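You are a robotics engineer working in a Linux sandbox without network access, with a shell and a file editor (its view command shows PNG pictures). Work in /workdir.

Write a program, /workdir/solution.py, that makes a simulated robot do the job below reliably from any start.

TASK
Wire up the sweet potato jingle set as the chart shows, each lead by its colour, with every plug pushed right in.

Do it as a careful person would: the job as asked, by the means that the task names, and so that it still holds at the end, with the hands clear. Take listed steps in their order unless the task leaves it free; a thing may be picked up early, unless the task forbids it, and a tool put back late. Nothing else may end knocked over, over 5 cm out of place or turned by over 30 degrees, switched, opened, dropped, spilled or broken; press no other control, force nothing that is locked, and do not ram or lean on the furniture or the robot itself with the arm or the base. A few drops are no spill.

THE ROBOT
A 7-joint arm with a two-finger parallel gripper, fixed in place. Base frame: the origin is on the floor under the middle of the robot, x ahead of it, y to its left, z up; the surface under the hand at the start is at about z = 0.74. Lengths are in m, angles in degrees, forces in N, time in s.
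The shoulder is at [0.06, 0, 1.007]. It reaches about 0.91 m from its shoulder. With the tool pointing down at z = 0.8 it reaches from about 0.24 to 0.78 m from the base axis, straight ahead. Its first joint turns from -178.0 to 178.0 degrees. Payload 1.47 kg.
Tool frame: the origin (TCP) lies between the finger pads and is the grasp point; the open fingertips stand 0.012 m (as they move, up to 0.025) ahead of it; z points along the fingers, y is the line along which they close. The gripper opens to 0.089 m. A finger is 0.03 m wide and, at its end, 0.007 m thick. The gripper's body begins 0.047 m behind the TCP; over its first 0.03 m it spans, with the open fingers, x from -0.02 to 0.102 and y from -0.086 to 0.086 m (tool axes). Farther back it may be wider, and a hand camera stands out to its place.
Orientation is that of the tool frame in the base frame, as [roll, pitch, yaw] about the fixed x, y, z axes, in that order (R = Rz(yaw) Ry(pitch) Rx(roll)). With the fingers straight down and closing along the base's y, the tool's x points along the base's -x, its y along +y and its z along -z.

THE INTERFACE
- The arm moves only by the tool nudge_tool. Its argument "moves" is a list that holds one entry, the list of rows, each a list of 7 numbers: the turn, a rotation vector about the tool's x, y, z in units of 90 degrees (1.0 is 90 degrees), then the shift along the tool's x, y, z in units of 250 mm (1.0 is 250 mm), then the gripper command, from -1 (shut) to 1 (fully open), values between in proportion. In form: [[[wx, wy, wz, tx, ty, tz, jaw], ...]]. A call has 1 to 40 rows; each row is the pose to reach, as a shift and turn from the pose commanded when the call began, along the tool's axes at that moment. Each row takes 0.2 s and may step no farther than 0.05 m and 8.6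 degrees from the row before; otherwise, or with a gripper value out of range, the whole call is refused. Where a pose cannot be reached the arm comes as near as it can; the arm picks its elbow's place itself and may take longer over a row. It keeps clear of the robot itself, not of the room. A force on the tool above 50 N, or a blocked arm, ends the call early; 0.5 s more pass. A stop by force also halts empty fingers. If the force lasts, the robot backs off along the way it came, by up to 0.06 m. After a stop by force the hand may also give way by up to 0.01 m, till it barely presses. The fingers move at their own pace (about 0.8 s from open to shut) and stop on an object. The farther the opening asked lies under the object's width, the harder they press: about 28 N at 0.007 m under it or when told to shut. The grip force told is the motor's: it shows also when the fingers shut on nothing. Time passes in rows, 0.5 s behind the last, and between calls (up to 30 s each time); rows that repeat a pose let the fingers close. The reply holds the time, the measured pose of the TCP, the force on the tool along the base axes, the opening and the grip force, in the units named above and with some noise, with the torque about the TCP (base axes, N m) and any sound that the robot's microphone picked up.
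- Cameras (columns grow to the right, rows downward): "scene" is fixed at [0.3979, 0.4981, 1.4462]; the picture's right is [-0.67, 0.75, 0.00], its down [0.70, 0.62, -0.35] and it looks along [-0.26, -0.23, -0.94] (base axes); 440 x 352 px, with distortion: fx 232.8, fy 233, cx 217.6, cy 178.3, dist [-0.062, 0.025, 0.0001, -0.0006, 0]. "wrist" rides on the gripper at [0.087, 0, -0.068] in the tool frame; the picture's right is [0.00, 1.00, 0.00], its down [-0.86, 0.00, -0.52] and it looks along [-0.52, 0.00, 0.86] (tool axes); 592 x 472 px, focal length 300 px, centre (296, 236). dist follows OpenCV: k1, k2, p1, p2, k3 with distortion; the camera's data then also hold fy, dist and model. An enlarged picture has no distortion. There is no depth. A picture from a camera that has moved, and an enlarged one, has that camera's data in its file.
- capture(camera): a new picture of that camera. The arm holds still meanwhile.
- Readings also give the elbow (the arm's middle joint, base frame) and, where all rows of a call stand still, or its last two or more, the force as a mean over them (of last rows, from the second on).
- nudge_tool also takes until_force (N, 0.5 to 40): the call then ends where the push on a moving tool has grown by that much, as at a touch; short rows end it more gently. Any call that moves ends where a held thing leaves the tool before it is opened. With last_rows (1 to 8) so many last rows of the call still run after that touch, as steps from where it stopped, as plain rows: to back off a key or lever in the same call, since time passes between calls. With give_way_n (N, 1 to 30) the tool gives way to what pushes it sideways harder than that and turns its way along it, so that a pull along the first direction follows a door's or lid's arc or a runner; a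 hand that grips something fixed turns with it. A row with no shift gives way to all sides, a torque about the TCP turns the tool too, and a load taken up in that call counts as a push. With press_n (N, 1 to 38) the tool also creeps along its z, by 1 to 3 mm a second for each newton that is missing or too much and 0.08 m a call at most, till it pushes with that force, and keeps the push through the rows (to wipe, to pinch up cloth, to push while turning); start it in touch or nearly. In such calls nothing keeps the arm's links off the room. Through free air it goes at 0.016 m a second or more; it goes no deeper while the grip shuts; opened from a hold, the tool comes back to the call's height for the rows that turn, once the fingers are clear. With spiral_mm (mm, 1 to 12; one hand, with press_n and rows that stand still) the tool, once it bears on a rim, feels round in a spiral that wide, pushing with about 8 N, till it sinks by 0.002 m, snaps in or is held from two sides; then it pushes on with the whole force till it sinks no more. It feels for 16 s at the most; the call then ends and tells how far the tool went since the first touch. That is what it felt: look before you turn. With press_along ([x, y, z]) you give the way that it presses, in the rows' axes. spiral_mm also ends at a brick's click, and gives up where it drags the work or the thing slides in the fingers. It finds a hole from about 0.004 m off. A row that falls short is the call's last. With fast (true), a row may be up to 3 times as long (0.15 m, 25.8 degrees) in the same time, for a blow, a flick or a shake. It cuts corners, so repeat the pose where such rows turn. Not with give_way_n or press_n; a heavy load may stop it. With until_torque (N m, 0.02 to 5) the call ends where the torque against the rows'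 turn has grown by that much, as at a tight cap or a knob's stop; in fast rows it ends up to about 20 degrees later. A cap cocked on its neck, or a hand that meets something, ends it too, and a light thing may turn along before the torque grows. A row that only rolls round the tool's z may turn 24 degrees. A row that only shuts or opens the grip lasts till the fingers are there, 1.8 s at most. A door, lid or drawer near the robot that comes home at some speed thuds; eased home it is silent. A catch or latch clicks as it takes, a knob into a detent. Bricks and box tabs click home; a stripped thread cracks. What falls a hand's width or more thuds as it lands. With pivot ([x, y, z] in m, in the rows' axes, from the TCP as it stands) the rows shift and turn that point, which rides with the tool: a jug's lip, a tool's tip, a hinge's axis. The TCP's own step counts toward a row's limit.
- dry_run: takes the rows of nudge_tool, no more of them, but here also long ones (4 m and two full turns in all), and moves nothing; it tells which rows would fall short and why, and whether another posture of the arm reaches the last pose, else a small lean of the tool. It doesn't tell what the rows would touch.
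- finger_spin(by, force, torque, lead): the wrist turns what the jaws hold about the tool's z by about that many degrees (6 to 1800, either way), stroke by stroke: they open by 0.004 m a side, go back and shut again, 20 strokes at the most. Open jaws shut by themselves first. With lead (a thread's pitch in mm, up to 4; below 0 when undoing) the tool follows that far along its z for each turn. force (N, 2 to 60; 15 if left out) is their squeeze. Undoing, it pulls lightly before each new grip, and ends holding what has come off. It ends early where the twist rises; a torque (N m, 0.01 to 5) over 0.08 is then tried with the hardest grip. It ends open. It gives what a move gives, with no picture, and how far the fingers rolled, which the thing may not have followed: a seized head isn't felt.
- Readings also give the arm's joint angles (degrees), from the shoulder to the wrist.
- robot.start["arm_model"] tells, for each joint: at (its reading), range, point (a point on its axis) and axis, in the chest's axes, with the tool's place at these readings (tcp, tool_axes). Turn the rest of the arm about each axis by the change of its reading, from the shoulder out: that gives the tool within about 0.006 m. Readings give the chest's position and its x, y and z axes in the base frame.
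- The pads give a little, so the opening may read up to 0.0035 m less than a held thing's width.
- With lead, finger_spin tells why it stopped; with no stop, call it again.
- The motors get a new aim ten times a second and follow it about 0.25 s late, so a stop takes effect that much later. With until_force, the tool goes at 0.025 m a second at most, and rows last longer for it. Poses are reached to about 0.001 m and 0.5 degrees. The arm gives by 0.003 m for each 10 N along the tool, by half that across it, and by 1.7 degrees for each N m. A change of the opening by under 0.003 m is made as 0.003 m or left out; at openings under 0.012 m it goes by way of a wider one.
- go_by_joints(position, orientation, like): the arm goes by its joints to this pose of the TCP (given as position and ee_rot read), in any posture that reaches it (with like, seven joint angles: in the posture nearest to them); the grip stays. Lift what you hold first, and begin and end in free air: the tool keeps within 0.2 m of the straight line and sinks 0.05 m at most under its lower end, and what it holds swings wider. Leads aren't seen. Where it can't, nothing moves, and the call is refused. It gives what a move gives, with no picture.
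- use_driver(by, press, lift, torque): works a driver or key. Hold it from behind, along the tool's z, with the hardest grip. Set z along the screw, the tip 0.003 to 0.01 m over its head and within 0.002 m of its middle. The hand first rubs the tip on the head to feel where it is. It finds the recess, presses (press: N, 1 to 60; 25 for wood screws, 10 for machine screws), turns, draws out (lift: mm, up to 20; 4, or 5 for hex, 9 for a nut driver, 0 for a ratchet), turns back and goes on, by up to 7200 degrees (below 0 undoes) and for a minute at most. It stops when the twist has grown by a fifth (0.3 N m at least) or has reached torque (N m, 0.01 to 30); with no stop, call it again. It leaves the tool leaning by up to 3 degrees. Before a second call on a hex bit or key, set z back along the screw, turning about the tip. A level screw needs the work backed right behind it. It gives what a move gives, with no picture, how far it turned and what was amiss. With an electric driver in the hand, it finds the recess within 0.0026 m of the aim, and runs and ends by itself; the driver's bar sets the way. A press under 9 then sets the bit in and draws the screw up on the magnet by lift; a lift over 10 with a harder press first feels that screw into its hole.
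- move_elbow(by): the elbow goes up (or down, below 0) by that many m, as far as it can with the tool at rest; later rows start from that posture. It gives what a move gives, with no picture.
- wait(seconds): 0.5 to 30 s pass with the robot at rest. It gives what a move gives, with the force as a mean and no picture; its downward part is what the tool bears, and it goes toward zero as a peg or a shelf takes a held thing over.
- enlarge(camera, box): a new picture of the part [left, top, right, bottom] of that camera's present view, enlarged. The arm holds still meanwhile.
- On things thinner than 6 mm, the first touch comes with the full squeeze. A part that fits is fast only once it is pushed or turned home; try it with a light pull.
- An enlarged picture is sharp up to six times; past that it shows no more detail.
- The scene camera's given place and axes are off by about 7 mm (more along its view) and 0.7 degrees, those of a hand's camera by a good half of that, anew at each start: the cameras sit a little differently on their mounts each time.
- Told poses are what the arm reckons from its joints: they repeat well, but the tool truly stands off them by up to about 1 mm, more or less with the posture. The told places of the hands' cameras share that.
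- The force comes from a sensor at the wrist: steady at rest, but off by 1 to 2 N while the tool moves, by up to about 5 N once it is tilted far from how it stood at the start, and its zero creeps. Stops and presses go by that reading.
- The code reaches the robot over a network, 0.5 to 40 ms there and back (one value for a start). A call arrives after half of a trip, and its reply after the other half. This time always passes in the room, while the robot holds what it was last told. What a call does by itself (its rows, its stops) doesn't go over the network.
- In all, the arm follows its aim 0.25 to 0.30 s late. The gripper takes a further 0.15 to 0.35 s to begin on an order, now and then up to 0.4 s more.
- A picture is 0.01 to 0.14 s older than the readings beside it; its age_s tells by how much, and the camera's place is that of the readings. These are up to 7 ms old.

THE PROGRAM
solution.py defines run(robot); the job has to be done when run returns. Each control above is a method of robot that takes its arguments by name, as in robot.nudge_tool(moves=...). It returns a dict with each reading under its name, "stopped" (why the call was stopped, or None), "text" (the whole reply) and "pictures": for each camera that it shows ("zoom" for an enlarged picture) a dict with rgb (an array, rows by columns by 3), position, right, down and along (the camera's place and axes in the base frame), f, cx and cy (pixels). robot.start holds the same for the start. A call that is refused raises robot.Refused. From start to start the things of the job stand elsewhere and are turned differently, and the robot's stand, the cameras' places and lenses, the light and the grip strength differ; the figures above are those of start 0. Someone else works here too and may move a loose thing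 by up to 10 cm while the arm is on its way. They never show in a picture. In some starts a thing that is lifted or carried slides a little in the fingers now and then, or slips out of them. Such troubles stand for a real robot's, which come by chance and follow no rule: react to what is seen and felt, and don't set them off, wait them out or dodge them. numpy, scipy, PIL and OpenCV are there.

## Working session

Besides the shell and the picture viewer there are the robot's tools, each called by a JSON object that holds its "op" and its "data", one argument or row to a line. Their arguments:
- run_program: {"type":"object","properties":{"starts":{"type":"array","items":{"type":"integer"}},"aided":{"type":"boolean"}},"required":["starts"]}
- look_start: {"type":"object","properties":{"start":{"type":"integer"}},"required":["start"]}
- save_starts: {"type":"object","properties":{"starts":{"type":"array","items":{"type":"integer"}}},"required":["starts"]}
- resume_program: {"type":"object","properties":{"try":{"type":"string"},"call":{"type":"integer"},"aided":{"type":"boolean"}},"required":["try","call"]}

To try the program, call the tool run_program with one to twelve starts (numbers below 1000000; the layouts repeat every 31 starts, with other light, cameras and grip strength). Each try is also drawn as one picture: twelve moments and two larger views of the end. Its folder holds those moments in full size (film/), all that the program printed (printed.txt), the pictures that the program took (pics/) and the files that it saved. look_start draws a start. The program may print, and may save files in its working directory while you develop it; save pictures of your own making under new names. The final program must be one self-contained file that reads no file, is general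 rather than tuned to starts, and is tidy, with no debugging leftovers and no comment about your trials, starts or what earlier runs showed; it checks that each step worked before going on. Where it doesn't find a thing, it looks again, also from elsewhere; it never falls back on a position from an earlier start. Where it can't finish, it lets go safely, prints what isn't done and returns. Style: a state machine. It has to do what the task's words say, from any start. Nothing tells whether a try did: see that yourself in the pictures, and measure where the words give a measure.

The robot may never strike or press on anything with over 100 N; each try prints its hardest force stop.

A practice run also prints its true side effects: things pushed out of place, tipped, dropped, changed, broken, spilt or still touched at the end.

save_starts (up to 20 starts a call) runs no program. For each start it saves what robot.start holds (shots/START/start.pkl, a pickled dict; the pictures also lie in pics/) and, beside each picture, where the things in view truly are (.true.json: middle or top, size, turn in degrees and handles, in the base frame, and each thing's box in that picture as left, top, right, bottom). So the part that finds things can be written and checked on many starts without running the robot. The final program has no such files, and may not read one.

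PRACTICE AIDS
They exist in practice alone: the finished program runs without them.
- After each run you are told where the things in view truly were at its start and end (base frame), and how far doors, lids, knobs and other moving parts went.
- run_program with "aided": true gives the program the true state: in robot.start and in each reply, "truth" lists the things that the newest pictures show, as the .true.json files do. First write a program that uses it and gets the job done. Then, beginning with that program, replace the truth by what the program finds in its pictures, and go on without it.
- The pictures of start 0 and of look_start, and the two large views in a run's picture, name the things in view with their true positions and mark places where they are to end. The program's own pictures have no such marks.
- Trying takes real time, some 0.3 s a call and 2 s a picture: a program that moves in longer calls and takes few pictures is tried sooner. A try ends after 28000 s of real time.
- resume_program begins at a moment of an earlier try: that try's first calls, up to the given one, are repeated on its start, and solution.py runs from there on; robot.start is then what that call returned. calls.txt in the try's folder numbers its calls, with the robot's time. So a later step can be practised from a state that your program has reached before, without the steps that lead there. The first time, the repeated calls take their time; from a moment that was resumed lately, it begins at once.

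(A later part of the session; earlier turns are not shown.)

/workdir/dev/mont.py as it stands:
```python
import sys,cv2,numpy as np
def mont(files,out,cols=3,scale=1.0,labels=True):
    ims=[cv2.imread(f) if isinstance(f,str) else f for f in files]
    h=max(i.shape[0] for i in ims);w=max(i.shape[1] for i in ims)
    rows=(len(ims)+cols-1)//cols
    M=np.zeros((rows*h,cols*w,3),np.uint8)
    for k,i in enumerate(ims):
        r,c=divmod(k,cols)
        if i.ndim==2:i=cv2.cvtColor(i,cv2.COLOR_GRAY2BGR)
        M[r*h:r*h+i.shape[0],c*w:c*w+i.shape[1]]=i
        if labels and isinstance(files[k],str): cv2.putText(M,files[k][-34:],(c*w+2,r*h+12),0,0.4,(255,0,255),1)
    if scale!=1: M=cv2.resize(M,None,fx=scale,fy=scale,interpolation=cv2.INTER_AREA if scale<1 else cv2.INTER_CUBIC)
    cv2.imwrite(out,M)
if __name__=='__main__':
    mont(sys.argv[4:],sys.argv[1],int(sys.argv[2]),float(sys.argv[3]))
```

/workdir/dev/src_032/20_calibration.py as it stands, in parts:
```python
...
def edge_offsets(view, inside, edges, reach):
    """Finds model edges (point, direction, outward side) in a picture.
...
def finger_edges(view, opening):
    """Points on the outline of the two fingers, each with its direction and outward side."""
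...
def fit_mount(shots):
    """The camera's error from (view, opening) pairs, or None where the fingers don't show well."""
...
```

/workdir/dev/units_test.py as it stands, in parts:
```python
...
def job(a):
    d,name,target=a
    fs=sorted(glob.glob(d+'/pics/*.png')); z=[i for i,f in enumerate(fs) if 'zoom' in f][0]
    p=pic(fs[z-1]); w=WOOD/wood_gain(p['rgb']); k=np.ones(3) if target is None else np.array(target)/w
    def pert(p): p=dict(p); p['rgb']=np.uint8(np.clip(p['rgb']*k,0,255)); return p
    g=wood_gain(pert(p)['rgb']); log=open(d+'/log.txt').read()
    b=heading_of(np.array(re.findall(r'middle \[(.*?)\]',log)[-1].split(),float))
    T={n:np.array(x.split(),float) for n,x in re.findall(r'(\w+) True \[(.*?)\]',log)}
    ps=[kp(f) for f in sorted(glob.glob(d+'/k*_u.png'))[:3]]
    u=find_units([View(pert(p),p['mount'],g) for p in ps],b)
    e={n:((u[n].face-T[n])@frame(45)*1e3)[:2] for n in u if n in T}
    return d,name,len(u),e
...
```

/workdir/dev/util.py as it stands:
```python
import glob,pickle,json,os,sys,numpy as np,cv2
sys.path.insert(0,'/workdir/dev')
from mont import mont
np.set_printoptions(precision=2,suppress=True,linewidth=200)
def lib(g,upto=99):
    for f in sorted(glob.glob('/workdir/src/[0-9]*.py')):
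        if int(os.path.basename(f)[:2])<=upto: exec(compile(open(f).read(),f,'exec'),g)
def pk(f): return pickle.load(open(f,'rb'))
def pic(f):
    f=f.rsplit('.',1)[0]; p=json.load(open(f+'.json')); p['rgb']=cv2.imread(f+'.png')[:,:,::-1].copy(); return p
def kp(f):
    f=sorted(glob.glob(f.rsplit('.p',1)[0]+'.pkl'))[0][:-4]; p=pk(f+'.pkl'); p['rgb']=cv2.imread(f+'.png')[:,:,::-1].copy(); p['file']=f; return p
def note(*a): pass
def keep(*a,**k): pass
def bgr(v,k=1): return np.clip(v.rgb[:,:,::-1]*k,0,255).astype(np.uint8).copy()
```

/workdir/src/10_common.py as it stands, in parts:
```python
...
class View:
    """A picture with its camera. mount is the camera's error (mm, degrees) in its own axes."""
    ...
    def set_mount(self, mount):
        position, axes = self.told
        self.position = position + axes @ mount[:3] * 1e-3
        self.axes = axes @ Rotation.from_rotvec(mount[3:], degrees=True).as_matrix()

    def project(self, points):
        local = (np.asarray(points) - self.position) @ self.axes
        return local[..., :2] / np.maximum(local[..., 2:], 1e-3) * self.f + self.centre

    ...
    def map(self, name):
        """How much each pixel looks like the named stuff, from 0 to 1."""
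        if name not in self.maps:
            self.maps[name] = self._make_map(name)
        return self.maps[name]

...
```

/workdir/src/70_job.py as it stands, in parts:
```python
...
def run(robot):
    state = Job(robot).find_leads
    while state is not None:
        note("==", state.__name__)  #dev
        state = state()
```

{"op": "run_program", "data": {
  "starts": [164,109,158,174,148,100,195,104,175,105,141,152],
  "aided": true
}}

```text
start 164: the program ran to its end; ended at 69 s after 38 calls; force stops 0; side effects: none; picture: runs/033_start164/film.png
truly, at the start (base frame, m): red lead middle [0.188, 0.384, 0.743]; red plug middle [0.301, 0.292, 0.747], turned -119.0 degrees; red plug middle [0.326, 0.338, 0.747], turned -119.0 degrees; green lead middle [0.586, 0.259, 0.743]; green plug middle [0.446, 0.305, 0.747], turned 62.0 degrees; green plug middle [0.471, 0.35, 0.747], turned 62.0 degrees; blue lead middle [0.282, 0.56, 0.743]; blue plug middle [0.315, 0.422, 0.747], turned -165.0 degrees; blue plug middle [0.366, 0.436, 0.747], turned -165.0 degrees; yellow lead middle [0.507, 0.098, 0.743]; yellow plug middle [0.38, 0.166, 0.747], turned 51.0 degrees; yellow plug middle [0.412, 0.207, 0.747], turned 51.0 degrees
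truly, at the end (base frame, m): red lead middle [0.188, 0.384, 0.743]; green lead middle [0.586, 0.259, 0.743]; blue lead middle [0.282, 0.56, 0.743]; yellow lead middle [0.507, 0.098, 0.743]; wiring chart middle [0.714, 0.526, 0.873], turned -54.0 degrees

start 109: the program ran to its end; ended at 60 s after 35 calls; force stops 0; side effects: none; picture: runs/033_start109/film.png
truly, at the start (base frame, m): red lead middle [0.084, 0.368, 0.742]; red plug middle [0.202, 0.285, 0.747], turned -115.0 degrees; red plug middle [0.224, 0.332, 0.747], turned -115.0 degrees; green lead middle [0.489, 0.286, 0.743]; green plug middle [0.346, 0.318, 0.747], turned 67.0 degrees; green plug middle [0.366, 0.366, 0.747], turned 67.0 degrees; blue lead middle [0.117, 0.604, 0.743]; blue plug middle [0.217, 0.496, 0.747], turned -127.0 degrees; blue plug middle [0.248, 0.537, 0.747], turned -127.0 degrees; yellow lead middle [0.408, 0.198, 0.743]; yellow plug middle [0.264, 0.215, 0.747], turned 73.0 degrees; yellow plug middle [0.28, 0.264, 0.747], turned 73.0 degrees
truly, at the end (base frame, m): red lead middle [0.084, 0.368, 0.742]; red plug middle [0.202, 0.285, 0.747], turned -115.0 degrees; red plug middle [0.224, 0.332, 0.747], turned -115.0 degrees; green lead middle [0.489, 0.286, 0.743]; green plug middle [0.346, 0.318, 0.747], turned 67.0 degrees; green plug middle [0.366, 0.366, 0.747], turned 67.0 degrees; blue lead middle [0.117, 0.604, 0.743]; blue plug middle [0.248, 0.537, 0.747], turned -127.0 degrees; yellow lead middle [0.408, 0.198, 0.743]; yellow plug middle [0.264, 0.215, 0.747], turned 73.0 degrees; yellow plug middle [0.28, 0.264, 0.747], turned 73.0 degrees; wiring chart middle [0.598, 0.569, 0.873], turned -34.0 degrees

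start 158: the program ran to its end; ended at 61 s after 35 calls; force stops 0; side effects: none; picture: runs/033_start158/film.png
truly, at the start (base frame, m): red lead middle [-0.003, 0.479, 0.742]; red plug middle [0.135, 0.433, 0.747], turned -98.0 degrees; red plug middle [0.142, 0.485, 0.747], turned -98.0 degrees; green lead middle [0.517, 0.224, 0.743]; green plug middle [0.388, 0.284, 0.747], turned 64.0 degrees; green plug middle [0.411, 0.33, 0.747], turned 64.0 degrees; blue lead middle [0.16, 0.559, 0.743]; blue plug middle [0.216, 0.423, 0.747], turned -148.0 degrees; blue plug middle [0.26, 0.451, 0.747], turned -148.0 degrees; yellow lead middle [0.397, 0.203, 0.743]; yellow plug middle [0.298, 0.291, 0.747], turned 57.0 degrees; yellow plug middle [0.326, 0.335, 0.747], turned 57.0 degrees
truly, at the end (base frame, m): red lead middle [-0.003, 0.479, 0.742]; red plug middle [0.135, 0.433, 0.747], turned -98.0 degrees; red plug middle [0.142, 0.485, 0.747], turned -98.0 degrees; green lead middle [0.517, 0.224, 0.743]; green plug middle [0.411, 0.33, 0.747], turned 64.0 degrees; blue lead middle [0.16, 0.559, 0.743]; blue plug middle [0.26, 0.451, 0.747], turned -148.0 degrees; yellow lead middle [0.397, 0.203, 0.743]; wiring chart middle [0.565, 0.645, 0.873], turned -46.0 degrees

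start 174: the program ran to its end; ended at 60 s after 35 calls; force stops 0; side effects: none; picture: runs/033_start174/film.png
truly, at the start (base frame, m): red lead middle [0.123, 0.592, 0.743]; red plug middle [0.133, 0.448, 0.747], turned -166.0 degrees; red plug middle [0.184, 0.461, 0.747], turned -166.0 degrees; green lead middle [0.4, 0.271, 0.743]; green plug middle [0.302, 0.381, 0.747], turned 31.0 degrees; green plug middle [0.347, 0.408, 0.747], turned 31.0 degrees; blue lead middle [0.207, 0.634, 0.743]; blue plug middle [0.259, 0.496, 0.747], turned -149.0 degrees; blue plug middle [0.303, 0.523, 0.747], turned -149.0 degrees; yellow lead middle [0.377, 0.112, 0.737]; yellow plug middle [0.311, 0.24, 0.747], turned 17.0 degrees; yellow plug middle [0.361, 0.255, 0.747], turned 17.0 degrees
truly, at the end (base frame, m): green lead middle [0.4, 0.271, 0.743]; blue lead middle [0.207, 0.634, 0.743]; yellow lead middle [0.377, 0.112, 0.737]; wiring chart middle [0.617, 0.601, 0.873], turned -45.0 degrees

start 148: the program ran to its end; ended at 63 s after 38 calls; force stops 0; side effects: none; picture: runs/033_start148/film.png
truly, at the start (base frame, m): red lead middle [0.021, 0.467, 0.743]; red plug middle [0.146, 0.394, 0.747], turned -110.0 degrees; red plug middle [0.163, 0.443, 0.747], turned -110.0 degrees; green lead middle [0.439, 0.218, 0.743]; green plug middle [0.333, 0.32, 0.747], turned 36.0 degrees; green plug middle [0.375, 0.351, 0.747], turned 36.0 degrees; blue lead middle [0.207, 0.54, 0.743]; blue plug middle [0.224, 0.399, 0.747], turned -172.0 degrees; blue plug middle [0.275, 0.407, 0.747], turned -172.0 degrees; yellow lead middle [0.392, 0.146, 0.743]; yellow plug middle [0.283, 0.241,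 0.747], turned 39.0 degrees; yellow plug middle [0.323, 0.273, 0.747], turned 39.0 degrees
truly, at the end (base frame, m): red lead middle [0.021, 0.467, 0.743]; red plug middle [0.146, 0.394, 0.747], turned -110.0 degrees; red plug middle [0.163, 0.443, 0.747], turned -110.0 degrees; green plug middle [0.375, 0.351, 0.747], turned 36.0 degrees; blue lead middle [0.207, 0.54, 0.743]; blue plug middle [0.224, 0.399, 0.747], turned -172.0 degrees; blue plug middle [0.275, 0.407, 0.747], turned -172.0 degrees; wiring chart middle [0.531, 0.641, 0.873], turned -50.0 degrees

start 100: the program ran to its end; ended at 61 s after 35 calls; force stops 0; side effects: none; picture: runs/033_start100/film.png
truly, at the start (base frame, m): red lead middle [0.147, 0.447, 0.743]; red plug middle [0.175, 0.305, 0.747], turned -159.0 degrees; red plug middle [0.223, 0.324, 0.747], turned -159.0 degrees; green lead middle [0.462, 0.172, 0.743]; green plug middle [0.371, 0.287, 0.747], turned 28.0 degrees; green plug middle [0.417, 0.312, 0.747], turned 28.0 degrees; blue lead middle [0.257, 0.598, 0.764]; blue plug middle [0.255, 0.459, 0.747], turned -172.0 degrees; blue plug middle [0.307, 0.466, 0.747], turned -172.0 degrees; yellow lead middle [0.389, 0.218, 0.744]; yellow plug middle [0.29, 0.285, 0.747], turned 78.0 degrees; yellow plug middle [0.301, 0.336, 0.747], turned 78.0 degrees; wiring chart middle [0.59, 0.635, 0.873], turned -44.0 degrees
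truly, at the end (base frame, m): red lead middle [0.147, 0.447, 0.743]; red plug middle [0.175, 0.305, 0.747], turned -159.0 degrees; red plug middle [0.223, 0.324, 0.747], turned -159.0 degrees; green plug middle [0.371, 0.287, 0.747], turned 28.0 degrees; green plug middle [0.417, 0.312, 0.747], turned 28.0 degrees; blue lead middle [0.257, 0.598, 0.764]; blue plug middle [0.255, 0.459, 0.747], turned -172.0 degrees; blue plug middle [0.307, 0.466, 0.747], turned -172.0 degrees; yellow lead middle [0.389, 0.218, 0.744]; yellow plug middle [0.29, 0.285, 0.747], turned 78.0 degrees; yellow plug middle [0.301, 0.336, 0.747], turned 78.0 degrees; wiring chart middle [0.59, 0.635, 0.873], turned -44.0 degrees

start 195: the program ran to its end; ended at 65 s after 38 calls; force stops 0; side effects: none; picture: runs/033_start195/film.png
truly, at the start (base frame, m): red lead middle [0.188, 0.384, 0.743]; red plug middle [0.301, 0.292, 0.747], turned -119.0 degrees; red plug middle [0.326, 0.338, 0.747], turned -119.0 degrees; green lead middle [0.586, 0.259, 0.743]; green plug middle [0.446, 0.305, 0.747], turned 62.0 degrees; green plug middle [0.471, 0.35, 0.747], turned 62.0 degrees; blue lead middle [0.282, 0.56, 0.743]; blue plug middle [0.315, 0.422, 0.747], turned -165.0 degrees; blue plug middle [0.366, 0.436, 0.747], turned -165.0 degrees; yellow lead middle [0.507, 0.098, 0.743]; yellow plug middle [0.38, 0.166, 0.747], turned 51.0 degrees; yellow plug middle [0.412, 0.207, 0.747], turned 51.0 degrees
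truly, at the end (base frame, m): red lead middle [0.188, 0.384, 0.743]; red plug middle [0.301, 0.292, 0.747], turned -119.0 degrees; red plug middle [0.326, 0.338, 0.747], turned -119.0 degrees; green lead middle [0.586, 0.259, 0.743]; green plug middle [0.471, 0.35, 0.747], turned 62.0 degrees; blue lead middle [0.282, 0.56, 0.743]; blue plug middle [0.315, 0.422, 0.747], turned -165.0 degrees; blue plug middle [0.366, 0.436, 0.747], turned -165.0 degrees; yellow lead middle [0.507, 0.098, 0.743]; wiring chart middle [0.714, 0.526, 0.873], turned -54.0 degrees

start 104: the program ran to its end; ended at 61 s after 35 calls; force stops 0; side effects: none; picture: runs/033_start104/film.png
truly, at the start (base frame, m): red lead middle [0.263, 0.42, 0.743]; red plug middle [0.369, 0.37, 0.747], turned -136.0 degrees; red plug middle [0.407, 0.405, 0.747], turned -136.0 degrees; green lead middle [0.508, 0.189, 0.743]; green plug middle [0.421, 0.308, 0.747], turned 26.0 degrees; green plug middle [0.468, 0.33, 0.747], turned 26.0 degrees; blue lead middle [0.237, 0.549, 0.743]; blue plug middle [0.315, 0.425, 0.747], turned -137.0 degrees; blue plug middle [0.354, 0.46, 0.747], turned -137.0 degrees; yellow lead middle [0.385, 0.225, 0.743]; yellow plug middle [0.256, 0.291, 0.747], turned 53.0 degrees; yellow plug middle [0.288, 0.332, 0.747], turned 53.0 degrees
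truly, at the end (base frame, m): red lead middle [0.263, 0.42, 0.743]; red plug middle [0.369, 0.37, 0.747], turned -136.0 degrees; red plug middle [0.407, 0.405, 0.747], turned -136.0 degrees; green plug middle [0.421, 0.308, 0.747], turned 26.0 degrees; blue lead middle [0.237, 0.549, 0.743]; blue plug middle [0.315, 0.425, 0.747], turned -137.0 degrees; blue plug middle [0.354, 0.46, 0.747], turned -137.0 degrees; yellow lead middle [0.385, 0.225, 0.743]; yellow plug middle [0.256, 0.291, 0.747], turned 53.0 degrees; yellow plug middle [0.288, 0.332, 0.747], turned 53.0 degrees; wiring chart middle [0.539, 0.7, 0.873], turned -46.0 degrees

start 175: the program ran to its end; ended at 59 s after 35 calls; force stops 0; side effects: none; picture: runs/033_start175/film.png
truly, at the start (base frame, m): red lead middle [0.189, 0.463, 0.743]; red plug middle [0.247, 0.33, 0.747], turned -146.0 degrees; red plug middle [0.29, 0.359, 0.747], turned -146.0 degrees; green lead middle [0.522, 0.162, 0.744]; green plug middle [0.48, 0.295, 0.747], turned 4.0 degrees; green plug middle [0.531, 0.315, 0.747], turned 6.0 degrees; blue lead middle [0.296, 0.574, 0.743]; blue plug middle [0.349, 0.449, 0.747], turned -163.0 degrees; blue plug middle [0.399, 0.463, 0.747], turned -163.0 degrees; yellow lead middle [0.465, 0.238, 0.743]; yellow plug middle [0.364, 0.341, 0.747], turned 33.0 degrees; yellow plug middle [0.406, 0.372, 0.747], turned 35.0 degrees; wiring chart middle [0.705, 0.541, 0.873], turned -35.0 degrees
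truly, at the end (base frame, m): red lead middle [0.189, 0.463, 0.743]; red plug middle [0.247, 0.33, 0.747], turned -146.0 degrees; red plug middle [0.29, 0.359, 0.747], turned -146.0 degrees; green lead middle [0.522, 0.162, 0.744]; green plug middle [0.48, 0.295, 0.747], turned 4.0 degrees; green plug middle [0.531, 0.315, 0.747], turned 6.0 degrees; blue lead middle [0.296, 0.574, 0.743]; yellow lead middle [0.465, 0.238, 0.743]; yellow plug middle [0.364, 0.341, 0.747], turned 33.0 degrees; yellow plug middle [0.406, 0.372, 0.747], turned 35.0 degrees; wiring chart middle [0.705, 0.541, 0.873], turned -35.0 degrees

start 105: the program ran to its end; ended at 61 s after 35 calls; force stops 0; side effects: none; picture: runs/033_start105/film.png
truly, at the start (base frame, m): red lead middle [0.174, 0.672, 0.743]; red plug middle [0.231, 0.539, 0.747], turned -147.0 degrees; red plug middle [0.274, 0.568, 0.747], turned -147.0 degrees; green lead middle [0.491, 0.23, 0.743]; green plug middle [0.41, 0.353, 0.747], turned 23.0 degrees; green plug middle [0.458, 0.373, 0.747], turned 23.0 degrees; blue lead middle [0.208, 0.579, 0.743]; blue plug middle [0.279, 0.466, 0.747], turned -158.0 degrees; blue plug middle [0.327, 0.485, 0.747], turned -158.0 degrees; yellow lead middle [0.388, 0.25, 0.743]; yellow plug middle [0.3, 0.364, 0.747], turned 27.0 degrees; yellow plug middle [0.346, 0.388, 0.747], turned 27.0 degrees
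truly, at the end (base frame, m): red lead middle [0.174, 0.672, 0.743]; green lead middle [0.491, 0.23, 0.743]; blue lead middle [0.208, 0.579, 0.743]; yellow lead middle [0.388, 0.25, 0.743]; wiring chart middle [0.57, 0.664, 0.873], turned -49.0 degrees

start 141: the program ran to its end; ended at 70 s after 41 calls; force stops 0; side effects: none; picture: runs/033_start141/film.png
truly, at the start (base frame, m): red lead middle [0.254, 0.52, 0.743]; red plug middle [0.294, 0.381, 0.747], turned -154.0 degrees; red plug middle [0.341, 0.403, 0.747], turned -154.0 degrees; green lead middle [0.65, 0.274, 0.743]; green plug middle [0.519, 0.308, 0.747], turned 81.0 degrees; green plug middle [0.527, 0.36, 0.747], turned 81.0 degrees; blue lead middle [0.185, 0.629, 0.744]; blue plug middle [0.307, 0.549, 0.747], turned -112.0 degrees; blue plug middle [0.329, 0.598, 0.747], turned -112.0 degrees; yellow lead middle [0.476, 0.334, 0.743]; yellow plug middle [0.394, 0.42, 0.747], turned 66.0 degrees; yellow plug middle [0.415, 0.467, 0.747], turned 66.0 degrees
truly, at the end (base frame, m): red lead middle [0.254, 0.52, 0.743]; red plug middle [0.294, 0.381, 0.747], turned -154.0 degrees; red plug middle [0.341, 0.403, 0.747], turned -154.0 degrees; green lead middle [0.65, 0.274, 0.743]; green plug middle [0.519, 0.308, 0.747], turned 81.0 degrees; blue lead middle [0.185, 0.629, 0.744]; blue plug middle [0.307, 0.549, 0.747], turned -112.0 degrees; blue plug middle [0.329, 0.598, 0.747], turned -112.0 degrees; yellow lead middle [0.476, 0.334, 0.743]; yellow plug middle [0.394, 0.42, 0.747], turned 66.0 degrees; yellow plug middle [0.415, 0.467, 0.747], turned 66.0 degrees; wiring chart middle [0.589, 0.749, 0.873], turned -53.0 degrees

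start 152: the program ran to its end; ended at 60 s after 35 calls; force stops 0; side effects: none; picture: runs/033_start152/film.png
truly, at the start (base frame, m): red lead middle [0.017, 0.578, 0.743]; red plug middle [0.131, 0.49, 0.747], turned -117.0 degrees; red plug middle [0.155, 0.536, 0.747], turned -117.0 degrees; green lead middle [0.424, 0.236, 0.743]; green plug middle [0.351, 0.364, 0.747], turned 19.0 degrees; green plug middle [0.4, 0.381, 0.747], turned 19.0 degrees; blue lead middle [0.2, 0.605, 0.743]; blue plug middle [0.292, 0.49, 0.747], turned -131.0 degrees; blue plug middle [0.326, 0.529, 0.747], turned -131.0 degrees; yellow lead middle [0.29, 0.261, 0.743]; yellow plug middle [0.227, 0.39, 0.747], turned 16.0 degrees; yellow plug middle [0.277, 0.405, 0.747], turned 16.0 degrees; wiring chart middle [0.602, 0.659, 0.873], turned -51.0 degrees
truly, at the end (base frame, m): red lead middle [0.017, 0.578, 0.743]; green lead middle [0.424, 0.236, 0.743]; blue lead middle [0.2, 0.605, 0.743]; blue plug middle [0.326, 0.529, 0.747], turned -131.0 degrees; yellow lead middle [0.29, 0.261, 0.743]; wiring chart middle [0.602, 0.659, 0.873], turned -51.0 degrees
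```

```bash
cd /workdir && for d in runs/033_*; do echo $d $(grep -E "^(battery|sensor|player|speaker|lantern) " $d/log.txt | awk '{print substr($2,1,1) $NF}') $(grep "^chart" $d/log.txt) $(grep -c "out of reach" $d/log.txt) $(grep "^mount" $d/log.txt); done; grep -n "mount" runs/032_start138/log.txt; grep -E "^(battery|sensor|player|speaker|lantern) " runs/032_start138/log.txt; python3 dev/ev.py -a runs/032_start138 runs/032_start153
```

```text
runs/033_start100 T44.8 T44.8 T45.0 T45.0 T45.0 chart ('red', 'green', 'blue', 'yellow') 0 mount [ 2.473 2.9244 -4.2762 0.0624 0.3045 -0.001 ]
runs/033_start104 T45.4 T45.2 T45.3 T45.2 T45.4 chart ('red', 'green', 'blue', 'yellow') 0 mount [ 3.0349 -1.7485 -5.1737 0.2481 -0.3137 0.3648]
runs/033_start105 T45.2 T45.2 T45.1 T45.2 T44.9 chart ('red', 'green', 'blue', 'yellow') 0 mount [ 2.9708 -0.8396 1.3285 0.4183 0.3798 0.0088]
runs/033_start109 T45.1 T44.9 T45.0 T45.1 T45.1 chart ('red', 'green', 'blue', 'yellow') 0 mount [ 3.116 -0.3222 -4.7194 0.6637 0.0075 0.1465]
runs/033_start141 T45.0 T45.0 T45.5 T45.0 T45.0 chart ('red', 'green', 'blue', 'yellow') 0 mount [ 0.1442 1.1303 -2.6335 0.0536 0.0335 -0.2649]
runs/033_start148 T44.9 T44.7 T44.9 T44.9 T44.9 chart ('red', 'green', 'blue', 'yellow') 0 mount [ 4.8029 5.3925 1.3834 -0.0636 -0.1727 0.0141]
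runs/033_start152 T45.4 T45.1 T45.2 T45.4 T45.4 chart ('red', 'green', 'blue', 'yellow') 0 mount [-0.25 -6.1611 -2.1174 0.0864 -0.2413 0.0446]
runs/033_start158 T45.0 T44.8 T44.8 T45.0 T44.8 chart ('red', 'green', 'blue', 'yellow') 0 mount [-4.0224 1.4793 -3.6361 -0.1005 0.4281 0.0975]
runs/033_start164 T45.3 T45.0 T45.0 T45.0 T45.0 chart ('red', 'green', 'blue', 'yellow') 0 mount [-0.693 2.6808 -2.3373 0.0694 0.3418 0.1807]
runs/033_start174 T44.9 T44.6 T44.9 T44.9 T44.9 chart ('red', 'green', 'blue', 'yellow') 0 mount [ 4.1782 1.3917 0.8925 0.3176 0.0892 -0.118 ]
runs/033_start175 T45.2 T45.2 T45.2 T45.2 T45.2 chart ('red', 'green', 'blue', 'yellow') 0 mount [-5.2841 -0.0487 -2.8794 0.1994 -0.1434 0.4376]
runs/033_start195 T45.1 T44.9 T44.9 T44.9 T44.9 chart ('red', 'green', 'blue', 'yellow') 0 mount [-0.7774 2.0383 5.8971 0.588 -0.056 0.0327]
18:mount [  0.0418   1.5287 -10.2351  -0.0178  -0.2467   0.2978]
battery True [0.1439 0.7024 0.774 ] 45.0
sensor True [0.243  0.6038 0.774 ] 44.5
player True [0.3878 0.4592 0.774 ] 44.9
speaker True [0.5323 0.3138 0.774 ] 44.8
lantern True [0.6313 0.2148 0.774 ] 44.8
## runs/032_start138
k011 red top1.00 0/0 batt hov1.00 h2.40:0.5 ring[-1.8 0.2] T-3./0N P1.3/-9N* seat1.00:-0.4
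k017 red top1.00 0/0 play hov1.00 h2.34:0.8 ring[-2.7 0.2] T-2.4/-1N P2.3/-9N* seat1.00:-1.6
k023 blue top1.00 0/0 spea hov1.00 h1.17:1.2 ring[-2.6 -0.4] T-6.4/3N P8./-20N* seat1.00:-2.9
k029 blue top1.00 0/0 play hov.94 h1.91:-0.8 ring[-2.6 -0.5] T-7.2/-0N P3.1/-17N* seat1.00:-2.2
k035 green top1.00 0/0 sens hov1.00 h1.67:-0.2 ring[-2.9 -0.2] T-2.7/-0N P2.4/-14N* seat1.00:-1.6
k041 green top1.00 0/0 play hov1.00 h2.21:0.8 ring[-2.5 -0.1] T-6.5/-1N P3.1/-13N* seat1.00:-2.7
k047 yellow top1.00 0/0 lant hov1.00 h1.94:0.2 ring[-2.6 -0.4] T-3./0N P4.9/-19N* seat1.00:-3.4
k053 yellow top1.00 0/0 play hov1.00 h2.14:0.2 ring[-2.3 -0.8] T-3.7/1N P2.7/-9N* seat1.00:-3.2
REVIEW seat1.00:-3.8 seat1.00:-3.1 seat1.00:-2.1 seat.90:-2.3 seat1.00:-2.2 seat1.00:-1.2 seat1.00:-1.5 seat1.00:0.2 FINISH
## runs/032_start153
k011 yellow top1.00 0/0 lant hov1.00 h1.43:1.5 ring[1.2 0.1] T-6./3N P-1.5/-9N* seat1.00:2.6
k017 yellow top1.00 0/0 play hov1.00 h1.92:1. ring[-0.2 -1.2] T-6.2/2N P-0.9/-8N* seat1.00:1.1
k023 red top1.00 0/0 batt hov1.00 h2.08:1.2 ring[-0.4 -0.2] T-7.8/-1N S-5./-1N P-0.1/-14N* seat.87:0.8
k029 red top1.00 0/107 play hov1.00 h1.48:1.5 ring[-0.2 0.5] T-3.3/1N P1.7/-40N h.84:-2.5 seat1.00:4.4 RESEAT P-1.4/-11N* seat1.00:1.2
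k037 green top1.00 0/0 sens hov.90 h1.29:0.8 ring[-0. 0.1] T-13.5/-0N S-6.4/-1N P-2.1/-16N* seat1.00:1.4
k043 green top1.00 0/0 play hov1.00 h2.23:0.8 ring[0.3 -0.2] T-10.8/1N P-0.8/-17N* seat1.00:1.1
k049 blue top1.00 0/293 spea hov.96 LEAVE
k053 blue top1.00 0/279 spea hov1.00 LEAVE
k057 TUG blue LAY_OUT DROP#323
k060 blue top1.00 0/0 spea hov1.00 h1.14:-0.8 ring[1. 0.3] T-14.5/-0N S-7.8/0N P-2./-15N* seat1.00:0.6
k066 blue top1.00 0/0 play hov1.00 h1.95:-1.2 ring[0.1 -0.5] T-15.8/-1N S-8.2/0N P-3.6/-16N* seat1.00:1.2
REVIEW seat1.00:2.7 seat1.00:1.3 seat1.00:0.7 seat.84:1.5 seat1.00:0.6 seat1.00:0.9 seat1.00:1.0 seat.98:0.1 FINISH
```

```bash
cd /workdir && python3 dev/mont.py /tmp/m.png 3 0.85 runs/033_start175/k*_chart.png $(ls runs/032_start153/k*_seat_*.png | tail -8)
```

```text
(no output)
```

View /tmp/m.png

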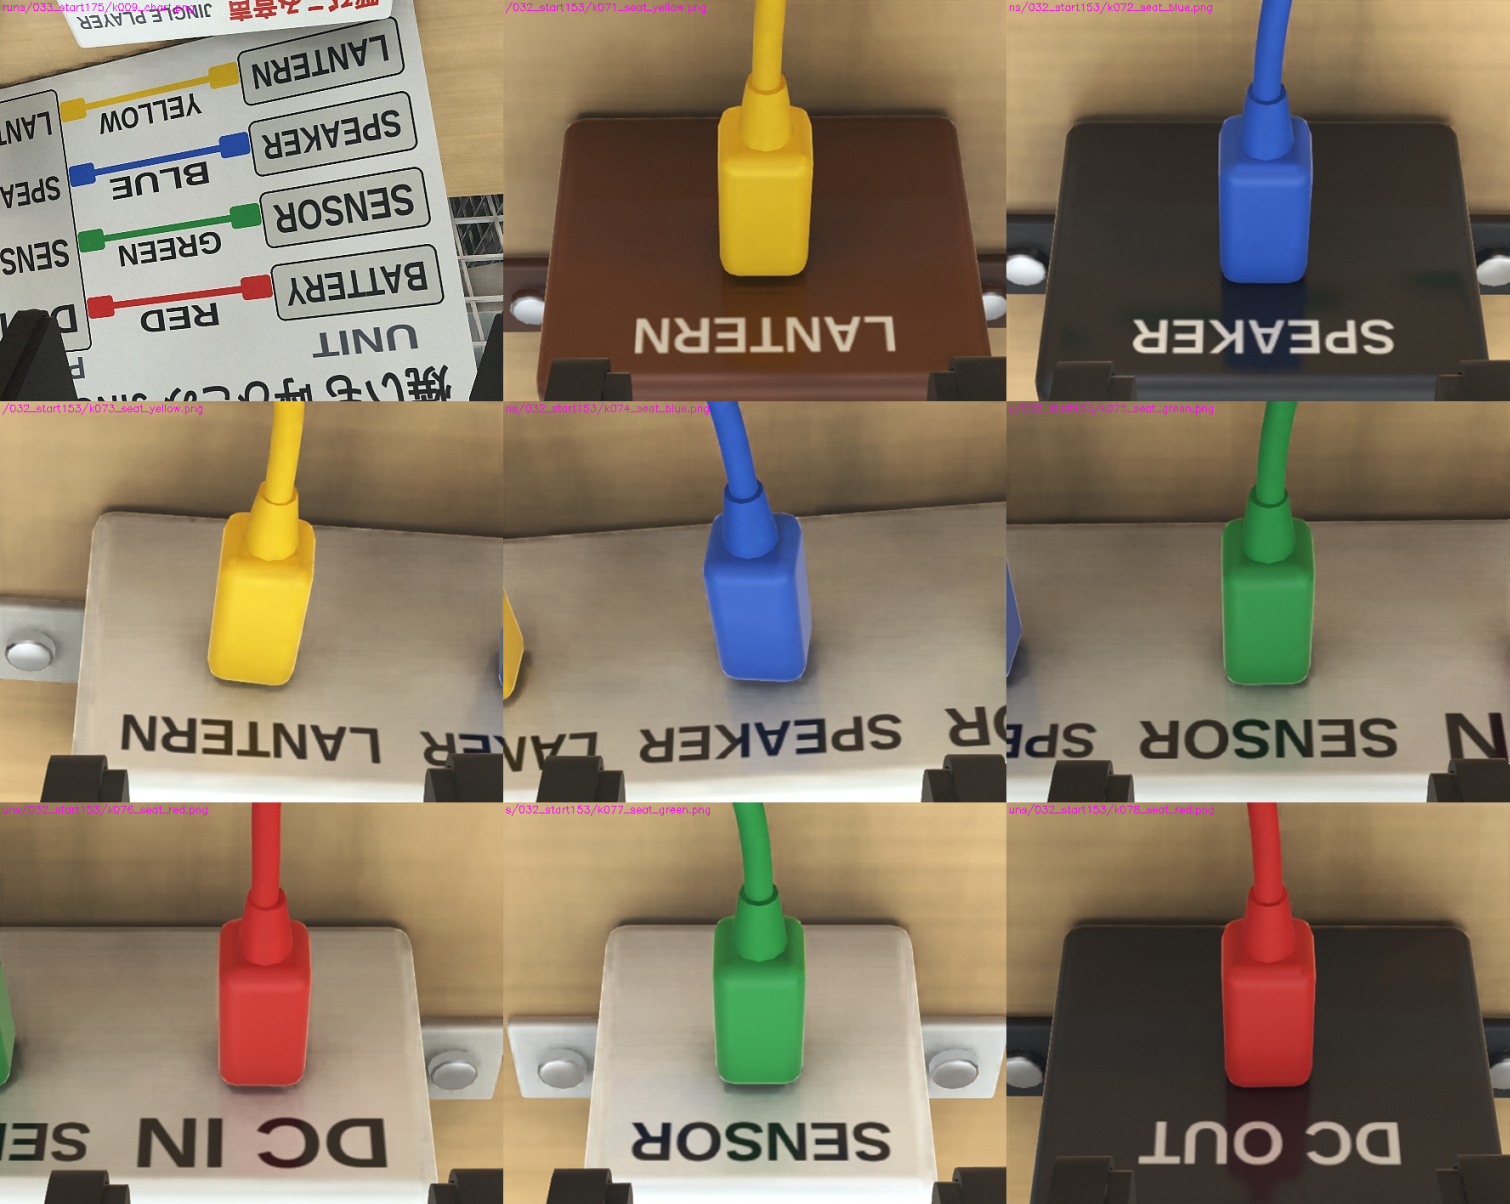

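```bash
cd /workdir && cat > /tmp/a.py <<'E'
import subprocess,glob,re,numpy as np
np.set_printoptions(precision=1,suppress=True,linewidth=200)
A=[];R=[]
for d in sorted(glob.glob('runs/02[016]_*')+glob.glob('runs/032_*')):
    o=subprocess.run(['python3','dev/ev.py','-a',d],capture_output=True,text=True).stdout
    if 'REVIEW' not in o: continue
    a=[float(x) for x in re.findall(r'N\* seat[\d.]+:(-?[\d.]+)',o)]; n=re.findall(r'N h[^ ]+ seat[\d.]+:(-?[\d.]+)',o)
    r=[float(x) for x in re.findall(r'seat[\d.]+:(-?[\d.]+)',o.split('REVIEW')[-1])]
    ring=[float(x) for x in re.findall(r'ring\[ *(-?[\d.]+)',o)]
    m=np.array(re.findall(r'mount \[(.*?)\]',open(d+'/log.txt').read())[-1].split(),float)
    A+=a;R+=r
    print('%-13s'%d[5:],'seat %.1f %.1f %.1f'%(min(a),np.median(a),max(a)),'rev %.1f %.1f %.1f'%(min(r),np.median(r),max(r)),'ring %.1f'%np.median(ring),m,n)
print(np.std(A),np.mean(A),np.std(R),np.mean(R))
E
python3 /tmp/a.py
```

```text
020_start32   seat -0.2 0.9 2.1 rev 0.6 0.9 1.8 ring 0.8 [-1.4  0.3 -7.9  0.3 -0.1 -0.2] []
020_start38   seat -1.6 0.6 1.1 rev -1.4 0.2 1.2 ring -0.2 [-0.9 -1.8  0.1  0.1  0.5 -0.2] []
020_start40   seat -1.5 -0.4 0.9 rev -0.9 0.2 2.1 ring 0.2 [ 2.   4.8  1.4  0.3 -0.4 -0.1] []
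020_start42   seat -1.2 -0.2 0.5 rev -0.7 0.1 0.6 ring -0.1 [ 0.5 -3.4 -0.   0.  -0.2  0.1] []
020_start44   seat -0.8 0.2 1.3 rev -0.2 0.6 1.7 ring 0.5 [ 0.4  0.6  4.4 -0.1 -0.3 -0.3] []
020_start45   seat -0.6 0.5 1.5 rev -0.3 1.0 2.1 ring 0.8 [-1.9  3.3  4.8 -0.2  0.3  0.1] []
020_start46   seat -1.0 -0.1 1.1 rev -1.1 0.3 0.6 ring -0.3 [ 1.6  4.1  3.1 -0.2 -0.2  0. ] []
020_start58   seat -1.1 0.7 1.4 rev -1.2 0.2 0.6 ring -0.4 [ 2.3 -1.3  0.9 -0.3  0.   0.4] []
021_start16   seat -1.5 -0.5 0.9 rev -1.6 -0.8 1.4 ring -1.0 [  0.    1.1 -10.3  -0.1   0.4  -0.1] ['0.9']
021_start17   seat 0.4 0.8 1.6 rev -0.3 0.7 1.5 ring -0.2 [-0.3  1.7  4.1 -0.3 -0.  -0.4] []
021_start19   seat -2.6 0.0 1.3 rev -3.0 1.0 1.4 ring -0.3 [ 1.8  0.6  2.1  0.2 -0.   0.4] []
021_start21   seat -0.6 0.4 0.9 rev -0.5 0.6 1.6 ring 0.9 [ 0.5  3.3  0.2 -0.   0.4  0.1] []
021_start22   seat -5.1 -1.9 0.9 rev -4.1 -1.8 -0.1 ring -3.0 [ 1.  -3.2 -4.7 -0.3  0.  -0.3] []
021_start23   seat -1.2 -0.2 1.2 rev -1.1 -0.2 0.8 ring -0.5 [-1.1 -0.6 -2.4  0.4 -0.2 -0.1] []
021_start24   seat -1.2 -0.6 0.1 rev -0.8 0.0 1.3 ring 0.3 [ 1.  -1.3  6.5  0.2  0.1 -0.1] []
021_start26   seat 0.1 0.5 1.4 rev -0.4 0.5 1.0 ring 0.3 [ 2.8 -3.2  5.4  0.4 -0.1 -0.1] []
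021_start28   seat -0.4 0.2 1.6 rev -1.1 0.2 1.3 ring -0.2 [ 1.5  2.7 -7.4 -0.3  0.1 -0.4] []
021_start49   seat -1.0 0.0 1.2 rev -1.2 0.2 1.2 ring 0.0 [ 1.6  0.9  0.3  0.4 -0.4 -0.2] []
021_start61   seat -0.9 -0.5 1.7 rev -0.6 0.0 1.8 ring 0.5 [  5.    3.2 -10.1   0.2  -0.2  -0.1] []
021_start8    seat -0.5 0.5 1.6 rev -0.8 0.4 1.7 ring 0.2 [-0.1  0.1 -0.9  0.1  0.7 -0.2] []
026_start62   seat -1.4 -1.1 0.4 rev -0.7 -0.2 1.3 ring 0.0 [ 1.3 -1.2 -3.3 -0.1  0.3 -0.1] []
026_start64   seat -1.4 -0.5 0.4 rev -1.1 -0.1 0.7 ring 0.3 [ 0.9 -0.5  4.8  0.3 -0.3 -0.4] []
026_start65   seat -0.8 0.0 1.0 rev -1.2 0.2 1.0 ring -0.7 [ 4.1 -1.9  4.4 -0.5 -0.3 -0.4] ['3.2']
026_start66   seat -0.7 0.2 2.2 rev -0.5 0.9 1.9 ring -0.1 [ 3.   2.7  1.  -0.1 -0.2 -0.2] []
026_start67   seat -0.5 0.2 1.5 rev -0.5 -0.2 1.4 ring -0.7 [-0.4 -0.7 -5.7  0.2 -0.2 -0.1] []
026_start68   seat -1.3 0.1 1.4 rev -0.9 0.8 1.4 ring 0.0 [-2.4 -1.2  1.1  0.5 -0.2 -0.1] []
026_start69   seat -0.4 0.6 1.2 rev -0.4 0.8 1.8 ring 0.3 [0.4 0.7 5.6 0.3 0.3 0.4] []
026_start71   seat -4.0 -2.2 -0.3 rev -3.2 -2.5 -1.0 ring -3.5 [ -2.6   1.  -10.1   0.3  -0.1   0.2] []
026_start73   seat -0.4 0.2 1.4 rev -0.0 0.8 1.5 ring 0.5 [ 0.2 -1.6 -6.5  0.4 -0.  -0.1] []
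026_start80   seat -1.2 -0.2 0.3 rev -0.4 0.6 0.8 ring 0.0 [ 0.   4.  10.2  0.4  0.1 -0.1] []
026_start92   seat -1.1 0.3 0.9 rev -1.0 0.2 1.3 ring 0.4 [-0.4 -2.6 -2.9  0.1  0.1 -0.1] []
032_start111  seat -1.9 -0.7 0.7 rev -1.3 -0.5 1.0 ring -0.2 [ 1.4  2.4  2.1 -0.1 -0.   0.1] []
032_start120  seat -1.4 0.0 1.0 rev -1.1 -0.2 0.5 ring -0.8 [ 1.4  3.8  1.8  0.   0.2 -0. ] []
032_start137  seat -0.7 1.0 1.7 rev -0.5 0.8 1.2 ring -0.4 [ 2.1 -3.1 -4.4 -0.1 -0.1 -0.3] []
032_start138  seat -3.4 -2.5 -0.4 rev -3.8 -2.2 0.2 ring -2.6 [  0.    1.5 -10.2  -0.   -0.2   0.3] []
032_start153  seat 0.6 1.1 2.6 rev 0.1 0.9 2.7 ring 0.1 [-2.5  1.  -7.3  0.1 -0.3  0.2] ['4.4']
032_start161  seat -0.4 0.6 1.7 rev -1.0 0.8 2.1 ring -0.1 [ 1.2  0.1 -3.  -0.  -0.4  0.2] []
032_start179  seat -0.6 0.7 1.2 rev -0.6 0.2 1.0 ring -0.6 [ 4.6  1.5 -6.5 -0.3 -0.1 -0.1] []
032_start183  seat -1.2 0.1 2.4 rev -0.7 0.8 2.2 ring 0.5 [ 2.1  0.4 -2.1  0.7 -0.1  0.6] []
032_start68   seat -0.9 0.3 1.2 rev -0.7 0.8 1.3 ring 0.6 [-2.4 -1.1  1.1  0.5 -0.2 -0.1] []
032_start89   seat -0.7 -0.2 0.7 rev -0.1 0.2 1.3 ring -0.2 [-3.7  2.6 -2.6 -0.4 -0.1  0.1] []
1.0364275694542557 -0.008450704225352117 1.0268053702102862 0.15000000000000002
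```

```bash
cd /workdir && cat > /tmp/a.py <<'E'
import sys; sys.path.insert(0,'/workdir/dev')
from util import *
import re
lib(globals(),40)
rows=[]
for d in ('runs/032_start138','runs/021_start22','runs/026_start71','runs/032_start89'):
    fs=[f for f in sorted(glob.glob(d+'/pics/*.png')) if 'zoom' in f][:2]
    log=open(d+'/log.txt').read().split('== calibrate')[1].split('mount')[0]; print(log)
    ws=[float(x)*1e-3 for x in re.findall(r' w([\d.]+)',log)][-2:]
    g=kp(d+'/k001_u.png')['gain']; shots=[(View(pic(f),gain=g),w) for f,w in zip(fs,ws)]
    m=fit_mount(shots); print(d,ws,m); ims=[]
    for v,w in shots:
        v.set_mount(m); e=finger_edges(v,w); uv,n,fo=edge_offsets(v,v.map('finger'),e,6)
        r=np.full(len(e),np.nan); r[fo]=((v.project(e[fo,0])-uv)*n).sum(1); print(r.round(1).reshape(2,-1))
        im=bgr(v,1.6)
        for p in v.project(e[:,0]): cv2.circle(im,tuple(int(round(x)) for x in p),1,(0,0,255),-1)
        ims.append(im)
    rows.append(np.vstack(ims))
cv2.imwrite('/tmp/m.png',cv2.resize(np.hstack(rows),None,fx=.8,fy=.8,interpolation=cv2.INTER_AREA))
E
python3 /tmp/a.py
```

```text
  #12 t12/15 0.2616 0.3445 0.8699 a -45 -10 0 F -0 -0 0 w88.8 q 98 -9 -43 142 6 42 -83 
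  #13 t13/16 0.2607 0.3438 1.0599 a -45 -10 0 F -0 -0 -0 w88.8 q 95 -22 -34 121 -3 75 -72 
  #14 t15/17 0.2590 0.3447 1.0595 a -45 -10 -0 F -0 -0 0 w88.8 q 56 -17 -2 120 10 76 -82 position=[0.25976097469682125, 0.34475912217794813, 1.06] orientation=[180.0, -9.99999999999999, 135.00356791471108] like=[59.911059437970714, 0.0, 0.0, 110.0, 0.0, 70.0, -83.10668928643707] 
  #15 t17/18 0.2607 0.3451 0.8400 a -45 -10 -0 F -0 -0 0 w88.8 q 56 -2 0 143 16 38 -91 
  #17 t20/21 0.2606 0.3450 0.8402 a -45 -10 -0 F -0 -0 0 w13.6 q 56 -2 0 143 16 38 -91 

runs/032_start138 [0.0888, 0.0136] [  0.04   1.53 -10.24  -0.02  -0.25   0.3 ]
[[ 0.1 -0.   0.  -0.2  0.4  0.2  0.2  0.2  0.3  0.3  0.  -0.  -0.1  0.   0.   0.  -0.1  0.2  nan  nan -0.1 -0.2 -0.1  0.  -0.1  0.2  0.2  0.2 -2.7 -3.9 -4.8 -1.1 -0.9 -0.1]
 [ 0.  -0.1 -0.1 -0.1  0.2  0.   0.2  0.1  0.3  0.2 -0.1 -0.1 -0.   0.1 -0.  -0.   0.   0.  -0.  -0.   0.  -0.  -0.  -0.  -0.1  0.   0.   0.1  0.2  0.   0.2 -0.   0.  -0.1]]
[[-0.1 -0.2 -0.1 -0.  -0.5 -0.4 -0.4 -0.3 -0.3 -0.5  0.9  0.5  0.9  0.5  0.9  0.5  0.8  0.6  0.7  0.7  1.1  0.8  1.2  0.7  1.   nan -0.3 -0.4 -0.3 -0.4 -0.3 -0.4 -0.6 -0.6  nan  0.8  1.7]
 [ 0.  -0.  -0.1 -0.1 -0.4 -0.5 -0.7 -0.5 -0.4 -0.7  0.7  1.   0.7  0.5  0.8  0.6  1.   0.5  0.6  0.7  0.7  0.6  0.5  0.5  0.7  nan -0.7 -0.7 -0.5 -0.4 -0.6 -0.6 -0.8 -0.4  nan  0.1  0.1]]

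  #6 t9/8 0.2707 0.4194 0.8700 a -41 -10 0 F -0 -0 0 w88.8 q 46 6 14 128 12 45 -87 
  #7 t10/9 0.2699 0.4187 0.8397 a -41 -10 -0 F -0 -0 0 w88.8 q 45 10 15 129 12 41 -88 
  #9 t12/11 0.2701 0.4188 0.8399 a -41 -10 -0 F -0 -0 0 w13.5 q 45 10 15 129 12 41 -88 

runs/021_start22 [0.0888, 0.0135] [ 1.05 -3.16 -4.68 -0.32  0.   -0.28]
[[-0.3 -0.3 -0.3 -0.3  0.4  0.1  0.2  0.2  0.2 -0.2 -0.   0.  -0.   0.   0.1 -0.  -0.1 -0.1  0.   0.1 -0.  -0.1 -0.   0.1 -0.4 -0.3  0.4  0.3  0.2  0.3  0.1  0.2 -0.2 -0.2]
 [-0.4 -0.  -0.1 -0.  -0.   0.1  0.2  0.2  0.3  0.1 -0.1  0.   0.   0.   0.1 -0.  -0.  -0.1 -0.3 -0.4 -0.3 -0.4 -0.3 -0.3 -0.1 -0.  -0.   0.  -0.  -0.  -0.1 -0.1 -0.3 -0.1]]
[[ 0.3  0.2  0.2  0.2 -1.1 -0.9 -1.4 -1.1 -1.3 -1.3  1.   1.5  1.2  0.9  1.4  1.   1.2  1.1  1.1  1.1  1.1  1.   1.   nan  nan  nan -0.9 -1.  -1.  -1.2 -1.  -1.2 -1.5 -1.7  nan  0.5  1. ]
 [ 0.   0.1  0.1  0.2 -0.5 -1.  -0.6 -0.8 -1.  -0.6  0.8  1.2  0.9  1.4  1.   1.   1.1  1.1  0.9  1.2  0.9  1.2  0.8  nan  nan  nan -0.9 -0.7 -1.  -1.  -0.8 -0.7 -0.7 -0.9  nan  0.   0.2]]

  #9 t11/12 0.3381 0.3330 0.8693 a -54 -10 0 F -0 -0 0 w88.8 q 62 0 -15 135 14 44 -90 
  #10 t12/13 0.3368 0.3334 0.8399 a -53 -10 -0 F -0 0 0 w88.8 q 62 4 -15 136 17 40 -92 
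  #12 t15/15 0.3369 0.3335 0.8400 a -53 -10 -0 F -0 -0 -0 w13.5 q 62 4 -15 136 17 40 -92 

runs/026_start71 [0.0888, 0.0135] [ -2.58   1.02 -10.13   0.28  -0.15   0.17]
[[-0.3 -0.3 -0.2 -0.1  0.1  0.3  0.1 -0.1  0.2 -0.1 -0.1 -0.1  0.2  0.1 -0.  -0.2 -0.2  0.2 -0.2 -0.  -0.1 -0.2 -0.1 -0.1 -0.3  0.  -2.1 -0.4  0.2  0.2  0.1  0.3  0.1 -0.1]
 [-0.1 -0.2 -0.2 -0.2 -0.1  0.1  0.3  0.1  0.2 -0.  -0.3 -0.4 -0.1 -0.  -0.3  0.1 -0.1  0.2 -0.1 -0.2  0.  -0.2 -0.1 -0.1 -0.4 -0.2  0.1 -0.1 -0.2 -0.   0.2 -0.1 -0.3 -0.1]]
[[ 0.2  0.2  0.1  0.1 -0.7 -1.  -0.7 -0.8 -1.1 -1.2  1.1  0.9  0.7  1.2  1.   0.8  1.   1.1  1.   1.2  1.   0.9  0.9  0.9  nan  nan -0.9 -0.4 -0.7 -0.9 -1.  -1.1 -1.2 -1.2  nan  1.4  2.3]
 [ 0.6  0.6  0.5  0.5 -1.  -1.  -1.  -1.  -1.  -0.9  1.   1.4  1.2  0.9  1.3  1.3  1.   1.3  0.8  1.1  1.1  0.9  1.3  1.1  nan  nan -0.8 -1.  -1.  -1.  -1.  -0.9 -0.7 -1.1 -0.2  0.4  0.6]]

  #9 t10/10 0.2389 0.5105 0.8693 a -33 -10 0 F 0 0 -0 w88.7 q 77 19 -10 111 17 50 -90 
  #10 t11/11 0.2394 0.5093 0.8404 a -33 -10 -0 F -0 0 0 w88.7 q 76 21 -9 112 18 47 -92 
  #12 t14/13 0.2393 0.5093 0.8404 a -33 -10 -0 F -0 0 -0 w13.9 q 76 21 -9 112 18 47 -92 

runs/032_start89 [0.0887, 0.013900000000000001] [-3.7   2.63 -2.6  -0.39 -0.05  0.07]
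[[-0.4 -0.5 -0.4 -0.3 -0.1  0.1 -0.1  0.  -0.1  0.1 -0.2 -0.1  0.1 -0.3 -0.2 -0.   0.1  0.1 -0.2  0.  -0.1  0.  -0.3 -0.  -0.1 -0.4  0.2  0.3  0.1  0.   nan  nan  nan  nan]
 [ 0.1  0.1  0.1  0.1 -0.1 -0.2 -0.2 -0.1 -0.   0.1 -0.1 -0.5 -0.4  0.1  0.  -0.2 -0.4  0.1 -0.1 -0.1 -0.3 -0.1 -0.5 -0.3 -0.2 -0.5 -0.2 -0.1 -0.2 -0.1 -0.1 -0.1 -0.2 -0.3]]
[[ 0.2  0.4  0.3  0.4 -0.3 -0.4 -0.4 -0.3 -0.3 -0.2  0.6  0.6  0.6  0.6  0.6  0.5  0.4  0.3  0.7  0.8  0.7  0.4  0.7  0.5  nan  nan  0.1 -0.5 -0.5  nan  nan -0.5 -0.7 -0.4  nan  0.8  1.8]
 [ 0.2  0.2  0.2  0.2 -0.5 -0.5 -0.4 -0.3 -0.3 -0.1  0.4  0.2  0.3  0.6 -0.1  0.2 -0.3  nan  0.2  0.4  0.1  0.5  0.   0.4  nan  nan -0.2 -0.1 -0.   0.1 -0.3 -0.3  0.  -0.4 -0.5 -0.5  0.4]]
```

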